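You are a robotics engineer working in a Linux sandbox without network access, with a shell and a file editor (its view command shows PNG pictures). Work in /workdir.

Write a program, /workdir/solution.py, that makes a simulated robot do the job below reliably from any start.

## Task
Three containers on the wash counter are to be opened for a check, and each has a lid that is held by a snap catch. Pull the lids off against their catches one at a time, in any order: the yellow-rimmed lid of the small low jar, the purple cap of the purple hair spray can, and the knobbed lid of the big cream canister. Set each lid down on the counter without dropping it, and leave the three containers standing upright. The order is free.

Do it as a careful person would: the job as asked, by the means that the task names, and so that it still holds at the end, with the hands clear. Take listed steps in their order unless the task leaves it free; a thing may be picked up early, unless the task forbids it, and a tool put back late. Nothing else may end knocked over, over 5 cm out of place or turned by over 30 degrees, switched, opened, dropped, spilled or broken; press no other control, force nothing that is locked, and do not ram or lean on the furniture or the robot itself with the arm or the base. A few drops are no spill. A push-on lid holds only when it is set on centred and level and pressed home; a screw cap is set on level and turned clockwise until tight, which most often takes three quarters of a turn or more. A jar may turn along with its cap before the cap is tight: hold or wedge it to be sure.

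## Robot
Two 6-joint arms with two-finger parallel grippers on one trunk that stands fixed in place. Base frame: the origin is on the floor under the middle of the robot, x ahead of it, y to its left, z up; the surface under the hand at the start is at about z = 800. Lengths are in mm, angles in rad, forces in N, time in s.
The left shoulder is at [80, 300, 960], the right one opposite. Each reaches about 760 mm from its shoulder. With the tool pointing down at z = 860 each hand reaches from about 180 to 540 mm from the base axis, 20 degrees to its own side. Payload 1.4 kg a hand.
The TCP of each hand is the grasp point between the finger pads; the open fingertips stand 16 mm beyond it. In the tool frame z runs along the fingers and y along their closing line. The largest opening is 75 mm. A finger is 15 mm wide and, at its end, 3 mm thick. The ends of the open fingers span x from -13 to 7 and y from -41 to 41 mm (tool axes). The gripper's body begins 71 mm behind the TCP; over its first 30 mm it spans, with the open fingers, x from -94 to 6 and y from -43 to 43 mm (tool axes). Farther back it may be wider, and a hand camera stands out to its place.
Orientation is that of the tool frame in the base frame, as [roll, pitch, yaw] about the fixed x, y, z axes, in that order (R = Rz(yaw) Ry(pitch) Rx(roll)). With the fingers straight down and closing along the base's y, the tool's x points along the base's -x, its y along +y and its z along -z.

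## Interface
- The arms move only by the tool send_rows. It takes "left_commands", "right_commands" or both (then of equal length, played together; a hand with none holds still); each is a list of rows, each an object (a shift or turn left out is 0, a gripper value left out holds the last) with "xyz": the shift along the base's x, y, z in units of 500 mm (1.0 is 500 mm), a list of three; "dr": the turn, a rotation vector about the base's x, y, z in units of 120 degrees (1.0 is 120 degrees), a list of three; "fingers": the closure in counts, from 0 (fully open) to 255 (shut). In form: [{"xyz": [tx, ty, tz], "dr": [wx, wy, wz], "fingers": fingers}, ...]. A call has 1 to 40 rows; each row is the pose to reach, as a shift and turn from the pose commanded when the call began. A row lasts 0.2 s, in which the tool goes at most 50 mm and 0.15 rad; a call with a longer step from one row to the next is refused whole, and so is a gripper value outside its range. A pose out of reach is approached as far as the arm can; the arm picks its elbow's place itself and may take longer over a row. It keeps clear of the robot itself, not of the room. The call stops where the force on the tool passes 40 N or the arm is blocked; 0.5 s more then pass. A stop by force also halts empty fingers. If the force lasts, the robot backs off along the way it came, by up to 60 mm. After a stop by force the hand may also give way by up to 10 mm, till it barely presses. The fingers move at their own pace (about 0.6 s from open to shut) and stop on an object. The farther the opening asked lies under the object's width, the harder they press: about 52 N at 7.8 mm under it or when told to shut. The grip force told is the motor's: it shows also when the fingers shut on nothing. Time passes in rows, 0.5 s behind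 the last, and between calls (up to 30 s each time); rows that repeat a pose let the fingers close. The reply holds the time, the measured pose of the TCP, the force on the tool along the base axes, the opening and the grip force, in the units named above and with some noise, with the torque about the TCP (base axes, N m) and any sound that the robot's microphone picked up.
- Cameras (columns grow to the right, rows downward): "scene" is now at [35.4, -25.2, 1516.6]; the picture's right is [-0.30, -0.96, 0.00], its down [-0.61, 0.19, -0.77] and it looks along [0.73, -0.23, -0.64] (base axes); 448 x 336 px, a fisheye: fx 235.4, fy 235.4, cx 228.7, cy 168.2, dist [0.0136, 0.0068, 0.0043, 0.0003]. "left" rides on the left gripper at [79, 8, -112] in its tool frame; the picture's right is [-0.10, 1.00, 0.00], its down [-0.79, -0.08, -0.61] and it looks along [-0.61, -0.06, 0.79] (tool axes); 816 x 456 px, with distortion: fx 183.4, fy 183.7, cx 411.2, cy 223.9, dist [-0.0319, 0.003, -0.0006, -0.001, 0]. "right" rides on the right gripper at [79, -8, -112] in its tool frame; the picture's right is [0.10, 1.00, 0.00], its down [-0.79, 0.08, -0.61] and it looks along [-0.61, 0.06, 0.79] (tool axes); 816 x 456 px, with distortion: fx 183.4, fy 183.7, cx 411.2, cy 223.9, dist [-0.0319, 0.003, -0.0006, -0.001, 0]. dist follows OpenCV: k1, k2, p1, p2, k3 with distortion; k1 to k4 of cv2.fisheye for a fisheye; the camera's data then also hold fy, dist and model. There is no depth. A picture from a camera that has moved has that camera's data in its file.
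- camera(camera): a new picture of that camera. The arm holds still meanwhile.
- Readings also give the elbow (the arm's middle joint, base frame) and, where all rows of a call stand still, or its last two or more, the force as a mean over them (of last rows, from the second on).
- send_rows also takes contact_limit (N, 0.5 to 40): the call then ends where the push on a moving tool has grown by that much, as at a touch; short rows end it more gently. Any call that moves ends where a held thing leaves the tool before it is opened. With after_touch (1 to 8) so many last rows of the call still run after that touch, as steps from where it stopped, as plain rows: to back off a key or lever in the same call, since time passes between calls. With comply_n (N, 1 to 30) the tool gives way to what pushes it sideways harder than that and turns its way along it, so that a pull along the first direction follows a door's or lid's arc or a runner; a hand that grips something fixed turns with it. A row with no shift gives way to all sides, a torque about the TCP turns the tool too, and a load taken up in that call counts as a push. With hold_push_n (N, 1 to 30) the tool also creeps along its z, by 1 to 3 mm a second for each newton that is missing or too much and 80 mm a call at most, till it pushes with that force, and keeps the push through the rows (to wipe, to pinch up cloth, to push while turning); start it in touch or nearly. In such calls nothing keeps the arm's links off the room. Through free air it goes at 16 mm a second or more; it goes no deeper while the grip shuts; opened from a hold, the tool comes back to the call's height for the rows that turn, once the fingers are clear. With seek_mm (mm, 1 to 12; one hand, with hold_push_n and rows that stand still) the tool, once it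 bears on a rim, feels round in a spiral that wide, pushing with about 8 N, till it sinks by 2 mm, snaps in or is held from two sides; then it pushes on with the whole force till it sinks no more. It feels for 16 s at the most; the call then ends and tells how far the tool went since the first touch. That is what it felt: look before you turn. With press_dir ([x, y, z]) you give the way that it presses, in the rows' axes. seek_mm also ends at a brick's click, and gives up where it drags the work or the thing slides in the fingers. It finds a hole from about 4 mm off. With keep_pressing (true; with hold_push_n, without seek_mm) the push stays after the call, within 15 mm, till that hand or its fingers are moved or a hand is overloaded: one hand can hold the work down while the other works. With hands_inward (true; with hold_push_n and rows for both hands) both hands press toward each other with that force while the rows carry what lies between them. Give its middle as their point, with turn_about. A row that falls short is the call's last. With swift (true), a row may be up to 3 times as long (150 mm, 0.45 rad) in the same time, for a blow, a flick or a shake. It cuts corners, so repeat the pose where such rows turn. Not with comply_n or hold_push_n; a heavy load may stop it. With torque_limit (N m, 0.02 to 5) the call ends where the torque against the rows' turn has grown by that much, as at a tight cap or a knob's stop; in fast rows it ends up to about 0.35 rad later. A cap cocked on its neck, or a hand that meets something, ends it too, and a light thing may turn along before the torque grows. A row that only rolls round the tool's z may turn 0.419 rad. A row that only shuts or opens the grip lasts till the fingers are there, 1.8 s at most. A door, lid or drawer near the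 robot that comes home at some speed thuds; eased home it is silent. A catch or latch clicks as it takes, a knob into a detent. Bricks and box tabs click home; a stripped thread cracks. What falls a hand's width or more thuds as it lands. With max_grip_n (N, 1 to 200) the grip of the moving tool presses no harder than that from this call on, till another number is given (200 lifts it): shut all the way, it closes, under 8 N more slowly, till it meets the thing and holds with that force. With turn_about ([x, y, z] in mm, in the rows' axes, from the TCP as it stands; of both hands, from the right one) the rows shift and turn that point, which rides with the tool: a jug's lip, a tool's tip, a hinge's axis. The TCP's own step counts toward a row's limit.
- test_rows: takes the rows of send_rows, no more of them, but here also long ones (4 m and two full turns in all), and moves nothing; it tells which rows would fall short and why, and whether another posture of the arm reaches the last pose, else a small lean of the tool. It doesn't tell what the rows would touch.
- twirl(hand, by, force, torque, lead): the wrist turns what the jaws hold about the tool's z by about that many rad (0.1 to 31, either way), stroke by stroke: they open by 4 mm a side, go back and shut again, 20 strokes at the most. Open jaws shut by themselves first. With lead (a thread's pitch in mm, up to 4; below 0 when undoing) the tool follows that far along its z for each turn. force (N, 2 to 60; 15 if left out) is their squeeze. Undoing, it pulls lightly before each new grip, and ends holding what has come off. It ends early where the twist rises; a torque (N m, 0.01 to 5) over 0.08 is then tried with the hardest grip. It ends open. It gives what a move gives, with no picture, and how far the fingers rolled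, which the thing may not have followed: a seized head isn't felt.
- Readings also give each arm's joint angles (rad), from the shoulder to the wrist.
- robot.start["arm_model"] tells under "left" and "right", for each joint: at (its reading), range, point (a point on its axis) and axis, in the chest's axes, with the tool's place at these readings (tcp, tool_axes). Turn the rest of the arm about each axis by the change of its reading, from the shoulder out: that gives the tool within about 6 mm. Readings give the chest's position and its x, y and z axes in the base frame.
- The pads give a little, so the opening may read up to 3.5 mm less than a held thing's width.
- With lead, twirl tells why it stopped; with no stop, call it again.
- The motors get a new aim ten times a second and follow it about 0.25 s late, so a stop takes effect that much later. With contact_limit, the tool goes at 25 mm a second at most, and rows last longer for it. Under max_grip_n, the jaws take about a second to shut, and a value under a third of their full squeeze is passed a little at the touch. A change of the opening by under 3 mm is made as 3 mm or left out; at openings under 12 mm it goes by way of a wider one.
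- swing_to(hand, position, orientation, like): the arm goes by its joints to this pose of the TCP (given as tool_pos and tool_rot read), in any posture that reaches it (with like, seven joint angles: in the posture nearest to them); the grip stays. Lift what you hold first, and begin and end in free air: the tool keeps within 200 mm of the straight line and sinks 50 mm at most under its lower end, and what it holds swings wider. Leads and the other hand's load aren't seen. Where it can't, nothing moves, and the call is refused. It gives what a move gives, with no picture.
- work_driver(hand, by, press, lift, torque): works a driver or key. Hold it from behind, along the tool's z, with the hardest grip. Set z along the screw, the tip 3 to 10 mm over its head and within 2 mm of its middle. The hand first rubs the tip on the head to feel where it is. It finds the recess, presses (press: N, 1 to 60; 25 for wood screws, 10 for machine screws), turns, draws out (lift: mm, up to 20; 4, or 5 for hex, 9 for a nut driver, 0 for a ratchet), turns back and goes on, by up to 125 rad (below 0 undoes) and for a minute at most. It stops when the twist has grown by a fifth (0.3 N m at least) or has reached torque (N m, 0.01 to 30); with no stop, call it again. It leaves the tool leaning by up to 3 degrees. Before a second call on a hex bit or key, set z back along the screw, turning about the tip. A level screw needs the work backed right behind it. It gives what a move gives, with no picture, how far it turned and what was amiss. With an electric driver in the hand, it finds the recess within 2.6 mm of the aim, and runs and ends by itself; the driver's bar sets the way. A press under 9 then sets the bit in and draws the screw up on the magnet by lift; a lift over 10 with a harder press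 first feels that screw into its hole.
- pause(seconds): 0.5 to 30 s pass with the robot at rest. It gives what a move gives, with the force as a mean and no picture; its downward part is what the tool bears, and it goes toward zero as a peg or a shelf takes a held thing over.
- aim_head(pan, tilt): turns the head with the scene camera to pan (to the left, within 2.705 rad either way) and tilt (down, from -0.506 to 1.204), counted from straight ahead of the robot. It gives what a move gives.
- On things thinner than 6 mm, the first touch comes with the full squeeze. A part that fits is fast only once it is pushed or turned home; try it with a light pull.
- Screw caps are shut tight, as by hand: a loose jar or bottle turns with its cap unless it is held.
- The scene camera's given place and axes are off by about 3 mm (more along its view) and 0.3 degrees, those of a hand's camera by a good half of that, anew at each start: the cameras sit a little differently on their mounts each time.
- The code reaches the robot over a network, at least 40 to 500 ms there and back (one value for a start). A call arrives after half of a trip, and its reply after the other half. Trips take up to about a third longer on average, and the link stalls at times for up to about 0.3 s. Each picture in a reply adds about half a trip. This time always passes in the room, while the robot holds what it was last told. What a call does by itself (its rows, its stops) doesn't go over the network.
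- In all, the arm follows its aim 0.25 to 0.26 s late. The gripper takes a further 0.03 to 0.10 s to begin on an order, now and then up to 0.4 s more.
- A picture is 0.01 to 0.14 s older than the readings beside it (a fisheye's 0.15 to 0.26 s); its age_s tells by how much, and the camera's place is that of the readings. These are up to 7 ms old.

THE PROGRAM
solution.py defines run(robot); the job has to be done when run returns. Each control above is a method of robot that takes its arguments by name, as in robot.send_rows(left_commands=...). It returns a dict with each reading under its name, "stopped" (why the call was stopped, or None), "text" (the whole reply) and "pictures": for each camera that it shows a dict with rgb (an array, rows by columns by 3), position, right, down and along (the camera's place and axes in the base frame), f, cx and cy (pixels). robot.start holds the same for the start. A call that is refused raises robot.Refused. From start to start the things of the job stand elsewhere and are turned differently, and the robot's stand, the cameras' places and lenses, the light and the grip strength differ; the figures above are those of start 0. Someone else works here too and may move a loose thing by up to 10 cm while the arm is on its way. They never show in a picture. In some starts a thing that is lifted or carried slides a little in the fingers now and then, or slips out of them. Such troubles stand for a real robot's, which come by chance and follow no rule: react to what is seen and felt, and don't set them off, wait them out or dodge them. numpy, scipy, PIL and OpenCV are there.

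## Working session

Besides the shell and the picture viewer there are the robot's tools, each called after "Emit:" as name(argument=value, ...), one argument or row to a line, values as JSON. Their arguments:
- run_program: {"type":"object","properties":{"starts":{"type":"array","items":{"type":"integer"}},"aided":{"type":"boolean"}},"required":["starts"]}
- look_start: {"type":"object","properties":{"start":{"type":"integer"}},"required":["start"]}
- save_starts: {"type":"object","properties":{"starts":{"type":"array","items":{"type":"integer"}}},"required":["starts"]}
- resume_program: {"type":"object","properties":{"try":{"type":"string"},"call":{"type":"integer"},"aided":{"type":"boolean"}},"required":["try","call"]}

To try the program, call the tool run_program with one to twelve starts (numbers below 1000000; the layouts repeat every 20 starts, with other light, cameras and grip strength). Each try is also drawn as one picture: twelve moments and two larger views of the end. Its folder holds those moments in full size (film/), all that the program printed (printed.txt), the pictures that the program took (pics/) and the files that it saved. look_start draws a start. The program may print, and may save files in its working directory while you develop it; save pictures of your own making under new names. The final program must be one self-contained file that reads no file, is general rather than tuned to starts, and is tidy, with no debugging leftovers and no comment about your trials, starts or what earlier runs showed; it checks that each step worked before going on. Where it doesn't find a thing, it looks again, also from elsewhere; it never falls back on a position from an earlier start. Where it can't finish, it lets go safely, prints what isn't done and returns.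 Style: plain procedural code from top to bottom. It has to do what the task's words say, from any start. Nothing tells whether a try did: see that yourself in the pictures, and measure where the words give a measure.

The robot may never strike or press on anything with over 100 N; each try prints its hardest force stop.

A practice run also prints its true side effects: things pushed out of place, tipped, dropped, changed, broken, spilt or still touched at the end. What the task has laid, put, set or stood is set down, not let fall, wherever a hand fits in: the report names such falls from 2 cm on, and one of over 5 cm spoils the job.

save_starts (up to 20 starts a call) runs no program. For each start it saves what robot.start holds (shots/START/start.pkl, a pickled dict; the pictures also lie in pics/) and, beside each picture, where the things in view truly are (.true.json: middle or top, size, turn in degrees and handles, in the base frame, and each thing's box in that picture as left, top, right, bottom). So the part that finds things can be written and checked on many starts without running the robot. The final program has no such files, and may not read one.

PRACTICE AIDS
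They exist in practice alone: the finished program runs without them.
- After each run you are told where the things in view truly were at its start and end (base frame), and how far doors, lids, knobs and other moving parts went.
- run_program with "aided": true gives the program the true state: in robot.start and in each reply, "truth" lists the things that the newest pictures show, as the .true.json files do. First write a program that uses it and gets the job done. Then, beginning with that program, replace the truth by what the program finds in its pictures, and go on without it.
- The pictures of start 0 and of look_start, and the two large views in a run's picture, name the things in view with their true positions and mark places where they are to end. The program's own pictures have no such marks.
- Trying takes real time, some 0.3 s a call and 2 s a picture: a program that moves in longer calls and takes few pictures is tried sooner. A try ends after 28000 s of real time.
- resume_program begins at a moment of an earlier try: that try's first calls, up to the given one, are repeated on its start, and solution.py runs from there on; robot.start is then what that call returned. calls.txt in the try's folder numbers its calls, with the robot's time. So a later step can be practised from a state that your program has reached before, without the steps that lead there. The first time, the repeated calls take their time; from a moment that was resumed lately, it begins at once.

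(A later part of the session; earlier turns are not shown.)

Emit:
run_program(
  starts=[6001,6002,6003,6004,6005,6006,6007,6008,6009,6010,6011,6012],
)

```text
start 6001: the program ran to its end; ended at 239 s after 150 calls; force stops 0; side effects: none; picture: runs/035_start6001/film.png
truly, at the start (base frame, mm): body butter jar middle [550.0, -150.0, 825.0], turned -90.0 degrees; hair spray can middle [601.0, 91.0, 877.0], turned 62.0 degrees; canister middle [657.0, -292.0, 869.0], turned -91.0 degrees; lid middle [550.0, -150.0, 848.0], turned -90.0 degrees; lid middle [654.0, -290.0, 945.0], turned -91.0 degrees; lid middle [601.0, 91.0, 944.0], turned 62.0 degrees; top left vanity drawer middle [650.0, 310.0, 678.0], slid to 0.0 (shut 0.0, open 465.0); second left vanity drawer middle [650.0, 310.0, 547.0], slid to 0.0 (shut 0.0, open 465.0); hairbrush middle [776.0, 463.0, 820.0], turned -42.0 degrees; towel middle [797.0, -165.0, 841.0], its own corners [[691.0, 17.0, 806.0], [684.0, -342.0, 814.0], [906.0, -345.0, 834.0], [906.0, 20.0, 832.0]], 45% lying open; top right vanity drawer middle [650.0, -604.0, 678.0], slid to 0.0 (shut 0.0, open 465.0)
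truly, at the end (base frame, mm): body butter jar middle [562.0, -157.0, 825.0], turned -93.0 degrees; hair spray can middle [602.0, 88.0, 877.0], turned 62.0 degrees; canister middle [659.0, -292.0, 870.0], turned -91.0 degrees; lid middle [493.0, -239.0, 805.0], turned -113.0 degrees; lid middle [560.0, -386.0, 822.0], turned -101.0 degrees
truly, parts that move: top left vanity drawer slides from 0 (shut) to 465 (open) mm: 0 at the start, 0 to 0 on the way, 0 at the end; second left vanity drawer slides from 0 (shut) to 465 (open) mm: 0 at the start, 0 to 0 on the way, 0 at the end; top right vanity drawer slides from 0 (shut) to 465 (open) mm: 0 at the start, 0 to 0 on the way, 0 at the end; pop-up plug slides from 0 (shut) to 11 (open) mm: -0 at the start, -0 to -0 on the way, -0 at the end; second right vanity drawer slides from 0 (shut) to 465 (open) mm: 0 at the start, 0 to 0 on the way, 0 at the end
The lid of the jar is off and lies on the counter.
The lid of the can is off and lies on the counter.
The lid of the canister is off and lies on the counter.

start 6002: the program ran to its end; ended at 227 s after 134 calls; force stops 0; side effects: none; picture: runs/035_start6002/film.png
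truly, at the start (base frame, mm): body butter jar middle [400.0, -100.0, 825.0], turned -90.0 degrees; hair spray can middle [483.0, 157.0, 877.0], turned -46.0 degrees; canister middle [507.0, -242.0, 869.0], turned -91.0 degrees; lid middle [483.0, 157.0, 944.0], turned -46.0 degrees; lid middle [504.0, -240.0, 945.0], turned -91.0 degrees; lid middle [400.0, -100.0, 848.0], turned -90.0 degrees; top left vanity drawer middle [500.0, 360.0, 678.0], slid to 0.0 (shut 0.0, open 465.0); hairbrush middle [626.0, 513.0, 820.0], turned -42.0 degrees; second left vanity drawer middle [500.0, 360.0, 547.0], slid to 0.0 (shut 0.0, open 465.0); top right vanity drawer middle [500.0, -554.0, 678.0], slid to 0.0 (shut 0.0, open 465.0); towel middle [647.0, -115.0, 841.0], its own corners [[541.0, 67.0, 806.0], [534.0, -292.0, 814.0], [756.0, -295.0, 834.0], [756.0, 70.0, 832.0]], 45% lying open
truly, at the end (base frame, mm): body butter jar middle [412.0, -93.0, 825.0], turned -92.0 degrees; hair spray can middle [482.0, 157.0, 877.0], turned -46.0 degrees; canister middle [509.0, -242.0, 869.0], turned -91.0 degrees; lid middle [380.0, -243.0, 822.0], turned -91.0 degrees; lid middle [456.0, 240.0, 821.0], turned 26.0 degrees; top left vanity drawer middle [500.0, 360.0, 678.0], slid to 0.0 (shut 0.0, open 465.0); hairbrush middle [626.0, 513.0, 820.0], turned -42.0 degrees; top right vanity drawer middle [500.0, -554.0, 678.0], slid to 0.0 (shut 0.0, open 465.0); lid middle [344.0, 22.0, 805.0], turned -122.0 degrees
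truly, parts that move: top left vanity drawer slides from 0 (shut) to 465 (open) mm: 0 at the start, 0 to 0 on the way, 0 at the end; second left vanity drawer slides from 0 (shut) to 465 (open) mm: 0 at the start, 0 to 0 on the way, 0 at the end; top right vanity drawer slides from 0 (shut) to 465 (open) mm: 0 at the start, 0 to 0 on the way, 0 at the end; pop-up plug slides from 0 (shut) to 11 (open) mm: -0 at the start, -0 to -0 on the way, -0 at the end; third left vanity drawer slides from 0 (shut) to 465 (open) mm: 0 at the start, 0 to 0 on the way, 0 at the end; second right vanity drawer slides from 0 (shut) to 465 (open) mm: 0 at the start, 0 to 0 on the way, 0 at the end
The lid of the jar is off and lies on the counter.
The lid of the can is off and lies on the counter.
The lid of the canister is off and lies on the counter.

start 6003: the program ran to its end; ended at 249 s after 146 calls; force stops 0; side effects: none; picture: runs/035_start6003/film.png
truly, at the start (base frame, mm): body butter jar middle [450.0, 0.0, 825.0], turned -90.0 degrees; hair spray can middle [470.0, 256.0, 877.0], turned 45.0 degrees; canister middle [557.0, -142.0, 869.0], turned -91.0 degrees; lid middle [470.0, 256.0, 944.0], turned 45.0 degrees; lid middle [554.0, -140.0, 945.0], turned -91.0 degrees; top right vanity drawer middle [550.0, -454.0, 678.0], slid to 0.0 (shut 0.0, open 465.0); lid middle [450.0, 0.0, 848.0], turned -90.0 degrees; top left vanity drawer middle [550.0, 460.0, 678.0], slid to 0.0 (shut 0.0, open 465.0); second right vanity drawer middle [550.0, -454.0, 547.0], slid to 0.0 (shut 0.0, open 465.0); cleaning cloth middle [785.0, -382.0, 815.0], its own corners [[728.0, -374.0, 822.0], [812.0, -396.0, 834.0], [846.0, -313.0, 804.0],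 [765.0, -307.0, 813.0]], 41% lying open; towel middle [697.0, -15.0, 841.0], its own corners [[591.0, 167.0, 806.0], [584.0, -192.0, 814.0], [806.0, -195.0, 834.0], [806.0, 170.0, 832.0]], 45% lying open; second left vanity drawer middle [550.0, 460.0, 547.0], slid to 0.0 (shut 0.0, open 465.0)
truly, at the end (base frame, mm): body butter jar middle [451.0, 6.0, 825.0], turned -95.0 degrees; hair spray can middle [473.0, 255.0, 877.0], turned 45.0 degrees; canister middle [556.0, -142.0, 870.0], turned -91.0 degrees; lid middle [412.0, -131.0, 822.0], turned -83.0 degrees; lid middle [390.0, 102.0, 805.0], turned -110.0 degrees; top left vanity drawer middle [550.0, 460.0, 678.0], slid to 0.0 (shut 0.0, open 465.0); top right vanity drawer middle [550.0, -454.0, 678.0], slid to 0.0 (shut 0.0, open 465.0); lid middle [364.0, -1.0, 821.0], turned -20.0 degrees
truly, parts that move: top right vanity drawer slides from 0 (shut) to 465 (open) mm: 0 at the start, 0 to 0 on the way, 0 at the end; top left vanity drawer slides from 0 (shut) to 465 (open) mm: 0 at the start, 0 to 0 on the way, 0 at the end; second right vanity drawer slides from 0 (shut) to 465 (open) mm: 0 at the start, 0 to 0 on the way, 0 at the end; second left vanity drawer slides from 0 (shut) to 465 (open) mm: 0 at the start, 0 to 0 on the way, 0 at the end; pop-up plug slides from 0 (shut) to 11 (open) mm: -0 at the start, -0 to -0 on the way, -0 at the end
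The lid of the jar is off and lies on the counter.
The lid of the can is off and lies on the counter.
The lid of the canister is off and lies on the counter.

start 6004: the program ran to its end; ended at 230 s after 143 calls; force stops 0; side effects: none; picture: runs/035_start6004/film.png
truly, at the start (base frame, mm): body butter jar middle [400.0, -100.0, 825.0], turned -90.0 degrees; hair spray can middle [425.0, 20.0, 877.0], turned -71.0 degrees; canister middle [507.0, -242.0, 869.0], turned -91.0 degrees; lid middle [504.0, -240.0, 945.0], turned -91.0 degrees; lid middle [400.0, -100.0, 848.0], turned -90.0 degrees; top left vanity drawer middle [500.0, 360.0, 678.0], slid to 0.0 (shut 0.0, open 465.0); lid middle [425.0, 20.0, 944.0], turned -71.0 degrees; hairbrush middle [626.0, 513.0, 820.0], turned -42.0 degrees; second left vanity drawer middle [500.0, 360.0, 547.0], slid to 0.0 (shut 0.0, open 465.0); top right vanity drawer middle [500.0, -554.0, 678.0], slid to 0.0 (shut 0.0, open 465.0); towel middle [647.0, -115.0, 841.0], its own corners [[541.0, 67.0, 806.0], [534.0, -292.0, 814.0], [756.0, -295.0, 834.0], [756.0, 70.0, 832.0]], 45% lying open
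truly, at the end (base frame, mm): body butter jar middle [402.0, -97.0, 825.0], turned -89.0 degrees; hair spray can middle [420.0, 17.0, 877.0], turned -71.0 degrees; canister middle [510.0, -242.0, 869.0], turned -91.0 degrees; lid middle [368.0, -275.0, 822.0], turned -95.0 degrees; lid middle [457.0, 278.0, 805.0], turned -64.0 degrees; top left vanity drawer middle [500.0, 360.0, 678.0], slid to 0.0 (shut 0.0, open 465.0); hairbrush middle [626.0, 513.0, 820.0], turned -42.0 degrees; lid middle [324.0, -9.0, 821.0], turned -124.0 degrees; top right vanity drawer middle [500.0, -554.0, 678.0], slid to 0.0 (shut 0.0, open 465.0)
truly, parts that move: top left vanity drawer slides from 0 (shut) to 465 (open) mm: 0 at the start, 0 to 0 on the way, 0 at the end; second left vanity drawer slides from 0 (shut) to 465 (open) mm: 0 at the start, 0 to 0 on the way, 0 at the end; top right vanity drawer slides from 0 (shut) to 465 (open) mm: 0 at the start, 0 to 0 on the way, 0 at the end; third left vanity drawer slides from 0 (shut) to 465 (open) mm: 0 at the start, 0 to 0 on the way, 0 at the end; pop-up plug slides from 0 (shut) to 11 (open) mm: -0 at the start, -0 to -0 on the way, -0 at the end; second right vanity drawer slides from 0 (shut) to 465 (open) mm: 0 at the start, 0 to 0 on the way, 0 at the end
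The lid of the jar is off and lies on the counter.
The lid of the can is off and lies on the counter.
The lid of the canister is off and lies on the counter.

start 6005: the program ran to its end; ended at 257 s after 154 calls; force stops 0; side effects: none; picture: runs/035_start6005/film.png
truly, at the start (base frame, mm): body butter jar middle [450.0, 50.0, 825.0], turned -90.0 degrees; hair spray can middle [496.0, 202.0, 877.0], turned 69.0 degrees; canister middle [557.0, -92.0, 869.0], turned -91.0 degrees; lid middle [496.0, 202.0, 944.0], turned 69.0 degrees; lid middle [450.0, 50.0, 848.0], turned -90.0 degrees; lid middle [554.0, -90.0, 945.0], turned -91.0 degrees; top right vanity drawer middle [550.0, -404.0, 678.0], slid to 0.0 (shut 0.0, open 465.0); top left vanity drawer middle [550.0, 510.0, 678.0], slid to 0.0 (shut 0.0, open 465.0); second right vanity drawer middle [550.0, -404.0, 547.0], slid to 0.0 (shut 0.0, open 465.0); cleaning cloth middle [785.0, -332.0, 815.0], its own corners [[728.0, -324.0, 822.0], [812.0, -346.0, 834.0], [846.0, -263.0, 804.0], [765.0, -257.0, 813.0]], 41% lying open; towel middle [697.0, 35.0, 841.0], its own corners [[591.0, 217.0, 806.0], [584.0, -142.0, 814.0], [806.0, -145.0, 834.0], [806.0, 220.0, 832.0]], 45% lying open; second left vanity drawer middle [550.0, 510.0, 547.0], slid to 0.0 (shut 0.0, open 465.0)
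truly, at the end (base frame, mm): body butter jar middle [449.0, 57.0, 825.0], turned -102.0 degrees; hair spray can middle [498.0, 200.0, 877.0], turned 68.0 degrees; canister middle [556.0, -92.0, 870.0], turned -91.0 degrees; lid middle [497.0, 468.0, 805.0], turned -64.0 degrees; lid middle [362.0, 84.0, 821.0], turned 21.0 degrees; lid middle [415.0, -69.0, 822.0], turned -78.0 degrees; top right vanity drawer middle [550.0, -404.0, 678.0], slid to 0.0 (shut 0.0, open 465.0); top left vanity drawer middle [550.0, 510.0, 678.0], slid to 0.0 (shut 0.0, open 465.0)
truly, parts that move: top right vanity drawer slides from 0 (shut) to 465 (open) mm: 0 at the start, 0 to 0 on the way, 0 at the end; top left vanity drawer slides from 0 (shut) to 465 (open) mm: 0 at the start, 0 to 0 on the way, 0 at the end; second right vanity drawer slides from 0 (shut) to 465 (open) mm: 0 at the start, 0 to 0 on the way, 0 at the end; second left vanity drawer slides from 0 (shut) to 465 (open) mm: 0 at the start, 0 to 0 on the way, 0 at the end; third left vanity drawer slides from 0 (shut) to 465 (open) mm: 0 at the start, 0 to 0 on the way, 0 at the end; pop-up plug slides from 0 (shut) to 11 (open) mm: -0 at the start, -0 to -0 on the way, -0 at the end
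The lid of the jar is off and lies on the counter.
The lid of the can is off and lies on the counter.
The lid of the canister is off and lies on the counter.

start 6006: the program ran to its end; ended at 224 s after 141 calls; force stops 0; side effects: none; picture: runs/035_start6006/film.png
truly, at the start (base frame, mm): body butter jar middle [500.0, -100.0, 825.0], turned -90.0 degrees; hair spray can middle [580.0, 184.0, 877.0], turned 6.0 degrees; canister middle [607.0, -242.0, 869.0], turned -91.0 degrees; lid middle [604.0, -240.0, 945.0], turned -91.0 degrees; lid middle [500.0, -100.0, 848.0], turned -90.0 degrees; lid middle [580.0, 184.0, 944.0], turned 6.0 degrees; top left vanity drawer middle [600.0, 360.0, 678.0], slid to 0.0 (shut 0.0, open 465.0); top right vanity drawer middle [600.0, -554.0, 678.0], slid to 0.0 (shut 0.0, open 465.0); towel middle [747.0, -115.0, 841.0], its own corners [[641.0, 67.0, 806.0], [634.0, -292.0, 814.0], [856.0, -295.0, 834.0], [856.0, 70.0, 832.0]], 45% lying open; second left vanity drawer middle [600.0, 360.0, 547.0], slid to 0.0 (shut 0.0, open 465.0); hairbrush middle [726.0, 513.0, 820.0], turned -42.0 degrees
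truly, at the end (base frame, mm): body butter jar middle [506.0, -94.0, 825.0], turned -90.0 degrees; hair spray can middle [579.0, 181.0, 877.0], turned 7.0 degrees; canister middle [609.0, -242.0, 870.0], turned -91.0 degrees; lid middle [476.0, -255.0, 822.0], turned -94.0 degrees; lid middle [421.0, -80.0, 821.0], turned -70.0 degrees; top left vanity drawer middle [600.0, 360.0, 678.0], slid to 0.0 (shut 0.0, open 465.0)
truly, parts that move: top left vanity drawer slides from 0 (shut) to 465 (open) mm: 0 at the start, 0 to 0 on the way, 0 at the end; top right vanity drawer slides from 0 (shut) to 465 (open) mm: 0 at the start, 0 to 0 on the way, 0 at the end; second left vanity drawer slides from 0 (shut) to 465 (open) mm: 0 at the start, 0 to 0 on the way, 0 at the end; pop-up plug slides from 0 (shut) to 11 (open) mm: -0 at the start, -0 to -0 on the way, -0 at the end; second right vanity drawer slides from 0 (shut) to 465 (open) mm: 0 at the start, 0 to 0 on the way, 0 at the end
The lid of the jar is off and lies on the counter.
The lid of the can is off and lies on the counter.
The lid of the canister is off and lies on the counter.

start 6007: the program ran to its end; ended at 237 s after 149 calls; force stops 0; side effects: none; picture: runs/035_start6007/film.png
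truly, at the start (base frame, mm): body butter jar middle [550.0, -100.0, 825.0], turned -90.0 degrees; hair spray can middle [604.0, 76.0, 877.0], turned -127.0 degrees; canister middle [657.0, -242.0, 869.0], turned -91.0 degrees; lid middle [550.0, -100.0, 848.0], turned -90.0 degrees; lid middle [654.0, -240.0, 945.0], turned -91.0 degrees; lid middle [604.0, 76.0, 944.0], turned -127.0 degrees; top left vanity drawer middle [650.0, 360.0, 678.0], slid to 0.0 (shut 0.0, open 465.0); top right vanity drawer middle [650.0, -554.0, 678.0], slid to 0.0 (shut 0.0, open 465.0); second left vanity drawer middle [650.0, 360.0, 547.0], slid to 0.0 (shut 0.0, open 465.0); towel middle [797.0, -115.0, 841.0], its own corners [[691.0, 67.0, 806.0], [684.0, -292.0, 814.0], [906.0, -295.0, 834.0], [906.0, 70.0, 832.0]], 45% lying open; hairbrush middle [776.0, 513.0, 820.0], turned -42.0 degrees
truly, at the end (base frame, mm): body butter jar middle [555.0, -112.0, 825.0], turned -93.0 degrees; hair spray can middle [605.0, 73.0, 877.0], turned -127.0 degrees; canister middle [656.0, -241.0, 870.0], turned -91.0 degrees; lid middle [551.0, -326.0, 822.0], turned -94.0 degrees; lid middle [490.0, -199.0, 805.0], turned -107.0 degrees; lid middle [469.0, -47.0, 821.0], turned 144.0 degrees
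truly, parts that move: top left vanity drawer slides from 0 (shut) to 465 (open) mm: 0 at the start, 0 to 0 on the way, 0 at the end; top right vanity drawer slides from 0 (shut) to 465 (open) mm: 0 at the start, 0 to 0 on the way, 0 at the end; second left vanity drawer slides from 0 (shut) to 465 (open) mm: 0 at the start, 0 to 0 on the way, 0 at the end; pop-up plug slides from 0 (shut) to 11 (open) mm: -0 at the start, -0 to -0 on the way, -0 at the end; second right vanity drawer slides from 0 (shut) to 465 (open) mm: 0 at the start, 0 to 0 on the way, 0 at the end
The lid of the jar is off and lies on the counter.
The lid of the can is off and lies on the counter.
The lid of the canister is off and lies on the counter.

start 6008: the program ran to its end; ended at 208 s after 136 calls; force stops 0; side effects: none; picture: runs/035_start6008/film.png
truly, at the start (base frame, mm): body butter jar middle [450.0, -50.0, 825.0], turned -90.0 degrees; hair spray can middle [520.0, 67.0, 877.0], turned 150.0 degrees; canister middle [557.0, -192.0, 869.0], turned -91.0 degrees; lid middle [554.0, -190.0, 945.0], turned -91.0 degrees; lid middle [450.0, -50.0, 848.0], turned -90.0 degrees; lid middle [520.0, 67.0, 944.0], turned 150.0 degrees; top left vanity drawer middle [550.0, 410.0, 678.0], slid to 0.0 (shut 0.0, open 465.0); top right vanity drawer middle [550.0, -504.0, 678.0], slid to 0.0 (shut 0.0, open 465.0); towel middle [697.0, -65.0, 841.0], its own corners [[591.0, 117.0, 806.0], [584.0, -242.0, 814.0], [806.0, -245.0, 834.0], [806.0, 120.0, 832.0]], 45% lying open; second left vanity drawer middle [550.0, 410.0, 547.0], slid to 0.0 (shut 0.0, open 465.0); hairbrush middle [676.0, 563.0, 820.0], turned -42.0 degrees; cleaning cloth middle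 [785.0, -432.0, 815.0], its own corners [[728.0, -424.0, 822.0], [812.0, -446.0, 834.0], [846.0, -363.0, 804.0], [765.0, -357.0, 813.0]], 41% lying open; second right vanity drawer middle [550.0, -504.0, 547.0], slid to 0.0 (shut 0.0, open 465.0)
truly, at the end (base frame, mm): body butter jar middle [462.0, -60.0, 825.0], turned -99.0 degrees; hair spray can middle [517.0, 69.0, 877.0], turned 150.0 degrees; canister middle [558.0, -193.0, 869.0], turned -91.0 degrees; lid middle [439.0, -314.0, 822.0], turned -102.0 degrees; lid middle [403.0, -164.0, 805.0], turned -115.0 degrees; lid middle [424.0, 71.0, 821.0], turned 114.0 degrees; top left vanity drawer middle [550.0, 410.0, 678.0], slid to 0.0 (shut 0.0, open 465.0); top right vanity drawer middle [550.0, -504.0, 678.0], slid to 0.0 (shut 0.0, open 465.0)
truly, parts that move: top left vanity drawer slides from 0 (shut) to 465 (open) mm: 0 at the start, 0 to 0 on the way, 0 at the end; top right vanity drawer slides from 0 (shut) to 465 (open) mm: 0 at the start, 0 to 0 on the way, 0 at the end; second left vanity drawer slides from 0 (shut) to 465 (open) mm: 0 at the start, 0 to 0 on the way, 0 at the end; second right vanity drawer slides from 0 (shut) to 465 (open) mm: 0 at the start, 0 to 0 on the way, 0 at the end; pop-up plug slides from 0 (shut) to 11 (open) mm: -0 at the start, -0 to -0 on the way, -0 at the end
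The lid of the jar is off and lies on the counter.
The lid of the can is off and lies on the counter.
The lid of the canister is off and lies on the counter.

start 6009: the program ran to its end; ended at 211 s after 136 calls; force stops 0; side effects: none; picture: runs/035_start6009/film.png
truly, at the start (base frame, mm): body butter jar middle [400.0, 0.0, 825.0], turned -90.0 degrees; hair spray can middle [460.0, 251.0, 877.0], turned 117.0 degrees; canister middle [507.0, -142.0, 869.0], turned -91.0 degrees; lid middle [460.0, 251.0, 944.0], turned 117.0 degrees; lid middle [504.0, -140.0, 945.0], turned -91.0 degrees; top right vanity drawer middle [500.0, -454.0, 678.0], slid to 0.0 (shut 0.0, open 465.0); lid middle [400.0, 0.0, 848.0], turned -90.0 degrees; top left vanity drawer middle [500.0, 460.0, 678.0], slid to 0.0 (shut 0.0, open 465.0); cleaning cloth middle [735.0, -382.0, 815.0], its own corners [[678.0, -374.0, 822.0], [762.0, -396.0, 834.0], [796.0, -313.0, 804.0], [715.0, -307.0, 813.0]], 41% lying open; towel middle [647.0, -15.0, 841.0], its own corners [[541.0, 167.0, 806.0], [534.0, -192.0, 814.0], [756.0, -195.0, 834.0], [756.0, 170.0, 832.0]], 45% lying open; second right vanity drawer middle [500.0, -454.0, 547.0], slid to 0.0 (shut 0.0, open 465.0); second left vanity drawer middle [500.0, 460.0, 547.0], slid to 0.0 (shut 0.0, open 465.0)
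truly, at the end (base frame, mm): body butter jar middle [400.0, 12.0, 825.0], turned -90.0 degrees; hair spray can middle [461.0, 252.0, 877.0], turned 117.0 degrees; canister middle [508.0, -142.0, 870.0], turned -91.0 degrees; lid middle [445.0, 342.0, 821.0], turned 164.0 degrees; lid middle [368.0, -117.0, 822.0], turned -80.0 degrees; lid middle [349.0, 109.0, 805.0], turned -64.0 degrees; top left vanity drawer middle [500.0, 460.0, 678.0], slid to 0.0 (shut 0.0, open 465.0); top right vanity drawer middle [500.0, -454.0, 678.0], slid to 0.0 (shut 0.0, open 465.0)
truly, parts that move: top right vanity drawer slides from 0 (shut) to 465 (open) mm: 0 at the start, 0 to 0 on the way, 0 at the end; top left vanity drawer slides from 0 (shut) to 465 (open) mm: 0 at the start, 0 to 0 on the way, 0 at the end; second right vanity drawer slides from 0 (shut) to 465 (open) mm: 0 at the start, 0 to 0 on the way, 0 at the end; second left vanity drawer slides from 0 (shut) to 465 (open) mm: 0 at the start, 0 to 0 on the way, 0 at the end; third left vanity drawer slides from 0 (shut) to 465 (open) mm: 0 at the start, 0 to 0 on the way, 0 at the end; pop-up plug slides from 0 (shut) to 11 (open) mm: -0 at the start, -0 to -0 on the way, -0 at the end
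The lid of the jar is off and lies on the counter.
The lid of the can is off and lies on the counter.
The lid of the canister is off and lies on the counter.

start 6010: the program ran to its end; ended at 285 s after 156 calls; force stops 0; side effects: none; picture: runs/035_start6010/film.png
truly, at the start (base frame, mm): body butter jar middle [450.0, -50.0, 825.0], turned -90.0 degrees; hair spray can middle [512.0, 97.0, 877.0], turned -45.0 degrees; canister middle [557.0, -192.0, 869.0], turned -91.0 degrees; lid middle [554.0, -190.0, 945.0], turned -91.0 degrees; lid middle [512.0, 97.0, 944.0], turned -45.0 degrees; lid middle [450.0, -50.0, 848.0], turned -90.0 degrees; top left vanity drawer middle [550.0, 410.0, 678.0], slid to 0.0 (shut 0.0, open 465.0); top right vanity drawer middle [550.0, -504.0, 678.0], slid to 0.0 (shut 0.0, open 465.0); towel middle [697.0, -65.0, 841.0], its own corners [[591.0, 117.0, 806.0], [584.0, -242.0, 814.0], [806.0, -245.0, 834.0], [806.0, 120.0, 832.0]], 45% lying open; second left vanity drawer middle [550.0, 410.0, 547.0], slid to 0.0 (shut 0.0, open 465.0); hairbrush middle [676.0, 563.0, 820.0], turned -42.0 degrees; cleaning cloth middle [785.0, -432.0, 815.0], its own corners [[728.0, -424.0, 822.0], [812.0, -446.0, 834.0], [846.0, -363.0, 804.0], [765.0, -357.0, 813.0]], 41% lying open; second right vanity drawer middle [550.0, -504.0, 547.0], slid to 0.0 (shut 0.0, open 465.0)
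truly, at the end (base frame, mm): body butter jar middle [462.0, -46.0, 825.0], turned -89.0 degrees; hair spray can middle [517.0, 96.0, 877.0], turned -45.0 degrees; canister middle [560.0, -192.0, 869.0], turned -91.0 degrees; lid middle [503.0, -324.0, 822.0], turned -104.0 degrees; lid middle [389.0, 151.0, 821.0], turned -89.0 degrees; lid middle [395.0, 53.0, 805.0], turned -105.0 degrees; top left vanity drawer middle [550.0, 410.0, 678.0], slid to 0.0 (shut 0.0, open 465.0); top right vanity drawer middle [550.0, -504.0, 678.0], slid to 0.0 (shut 0.0, open 465.0)
truly, parts that move: top left vanity drawer slides from 0 (shut) to 465 (open) mm: 0 at the start, 0 to 0 on the way, 0 at the end; top right vanity drawer slides from 0 (shut) to 465 (open) mm: 0 at the start, 0 to 0 on the way, 0 at the end; second left vanity drawer slides from 0 (shut) to 465 (open) mm: 0 at the start, 0 to 0 on the way, 0 at the end; second right vanity drawer slides from 0 (shut) to 465 (open) mm: 0 at the start, 0 to 0 on the way, 0 at the end; pop-up plug slides from 0 (shut) to 11 (open) mm: -0 at the start, -0 to -0 on the way, -0 at the end
The lid of the jar is off and lies on the counter.
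The lid of the can is off and lies on the counter.
The lid of the canister is off and lies on the counter.

start 6011: the program ran to its end; ended at 225 s after 132 calls; force stops 0; side effects: none; picture: runs/035_start6011/film.png
truly, at the start (base frame, mm): body butter jar middle [450.0, -150.0, 825.0], turned -90.0 degrees; hair spray can middle [521.0, 10.0, 877.0], turned -13.0 degrees; canister middle [557.0, -292.0, 869.0], turned -91.0 degrees; lid middle [450.0, -150.0, 848.0], turned -90.0 degrees; lid middle [554.0, -290.0, 945.0], turned -91.0 degrees; top left vanity drawer middle [550.0, 310.0, 678.0], slid to 0.0 (shut 0.0, open 465.0); lid middle [521.0, 10.0, 944.0], turned -13.0 degrees; towel middle [697.0, -165.0, 841.0], its own corners [[591.0, 17.0, 806.0], [584.0, -342.0, 814.0], [806.0, -345.0, 834.0], [806.0, 20.0, 832.0]], 45% lying open; hairbrush middle [676.0, 463.0, 820.0], turned -42.0 degrees; second left vanity drawer middle [550.0, 310.0, 547.0], slid to 0.0 (shut 0.0, open 465.0); top right vanity drawer middle [550.0, -604.0, 678.0], slid to 0.0 (shut 0.0, open 465.0)
truly, at the end (base frame, mm): body butter jar middle [463.0, -153.0, 825.0], turned -101.0 degrees; hair spray can middle [522.0, 10.0, 877.0], turned -13.0 degrees; canister middle [558.0, -291.0, 870.0], turned -92.0 degrees; lid middle [395.0, -248.0, 805.0], turned -127.0 degrees; lid middle [492.0, -416.0, 822.0], turned -105.0 degrees; top left vanity drawer middle [550.0, 310.0, 678.0], slid to 0.0 (shut 0.0, open 465.0); lid middle [435.0, -26.0, 821.0], turned -57.0 degrees; hairbrush middle [676.0, 463.0, 820.0], turned -42.0 degrees
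truly, parts that move: top left vanity drawer slides from 0 (shut) to 465 (open) mm: 0 at the start, 0 to 0 on the way, 0 at the end; second left vanity drawer slides from 0 (shut) to 465 (open) mm: 0 at the start, 0 to 0 on the way, 0 at the end; top right vanity drawer slides from 0 (shut) to 465 (open) mm: 0 at the start, 0 to 0 on the way, 0 at the end; pop-up plug slides from 0 (shut) to 11 (open) mm: -0 at the start, -0 to -0 on the way, -0 at the end; second right vanity drawer slides from 0 (shut) to 465 (open) mm: 0 at the start, 0 to 0 on the way, 0 at the end
The lid of the jar is off and lies on the counter.
The lid of the can is off and lies on the counter.
The lid of the canister is off and lies on the counter.

start 6012: the program ran to its end; ended at 257 s after 142 calls; force stops 0; side effects: none; picture: runs/035_start6012/film.png
truly, at the start (base frame, mm): body butter jar middle [350.0, -150.0, 825.0], turned -90.0 degrees; hair spray can middle [402.0, 29.0, 877.0], turned 126.0 degrees; canister middle [457.0, -292.0, 869.0], turned -91.0 degrees; lid middle [454.0, -290.0, 945.0], turned -91.0 degrees; lid middle [350.0, -150.0, 848.0], turned -90.0 degrees; top left vanity drawer middle [450.0, 310.0, 678.0], slid to 0.0 (shut 0.0, open 465.0); hairbrush middle [576.0, 463.0, 820.0], turned -42.0 degrees; lid middle [402.0, 29.0, 944.0], turned 126.0 degrees; towel middle [597.0, -165.0, 841.0], its own corners [[491.0, 17.0, 806.0], [484.0, -342.0, 814.0], [706.0, -345.0, 834.0], [706.0, 20.0, 832.0]], 45% lying open; second left vanity drawer middle [450.0, 310.0, 547.0], slid to 0.0 (shut 0.0, open 465.0); top right vanity drawer middle [450.0, -604.0, 678.0], slid to 0.0 (shut 0.0, open 465.0); cleaning cloth middle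 [685.0, -532.0, 815.0], its own corners [[628.0, -524.0, 822.0], [712.0, -546.0, 834.0], [746.0, -463.0, 804.0], [665.0, -457.0, 813.0]], 41% lying open
truly, at the end (base frame, mm): body butter jar middle [355.0, -136.0, 825.0], turned -87.0 degrees; hair spray can middle [397.0, 29.0, 877.0], turned 126.0 degrees; canister middle [456.0, -291.0, 869.0], turned -91.0 degrees; lid middle [333.0, -369.0, 822.0], turned -134.0 degrees; lid middle [307.0, -495.0, 821.0], turned -42.0 degrees; hairbrush middle [576.0, 463.0, 820.0], turned -42.0 degrees; top left vanity drawer middle [450.0, 310.0, 678.0], slid to 0.0 (shut 0.0, open 465.0); lid middle [292.0, -41.0, 805.0], turned -88.0 degrees; towel middle [597.0, -165.0, 841.0], its own corners [[491.0, 17.0, 806.0], [484.0, -342.0, 814.0], [706.0, -345.0, 834.0], [706.0, 20.0, 832.0]], 45% lying open; top right vanity drawer middle [450.0, -604.0, 678.0], slid to 0.0 (shut 0.0, open 465.0)
truly, parts that move: top left vanity drawer slides from 0 (shut) to 465 (open) mm: 0 at the start, 0 to 0 on the way, 0 at the end; second left vanity drawer slides from 0 (shut) to 465 (open) mm: 0 at the start, 0 to 0 on the way, 0 at the end; top right vanity drawer slides from 0 (shut) to 465 (open) mm: 0 at the start, 0 to 0 on the way, 0 at the end; second right vanity drawer slides from 0 (shut) to 465 (open) mm: 0 at the start, 0 to 0 on the way, 0 at the end; pop-up plug slides from 0 (shut) to 11 (open) mm: -0 at the start, -0 to -0 on the way, -0 at the end
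The lid of the jar is off and lies on the counter.
The lid of the can is off and lies on the counter.
The lid of the canister is off and lies on the counter.
```

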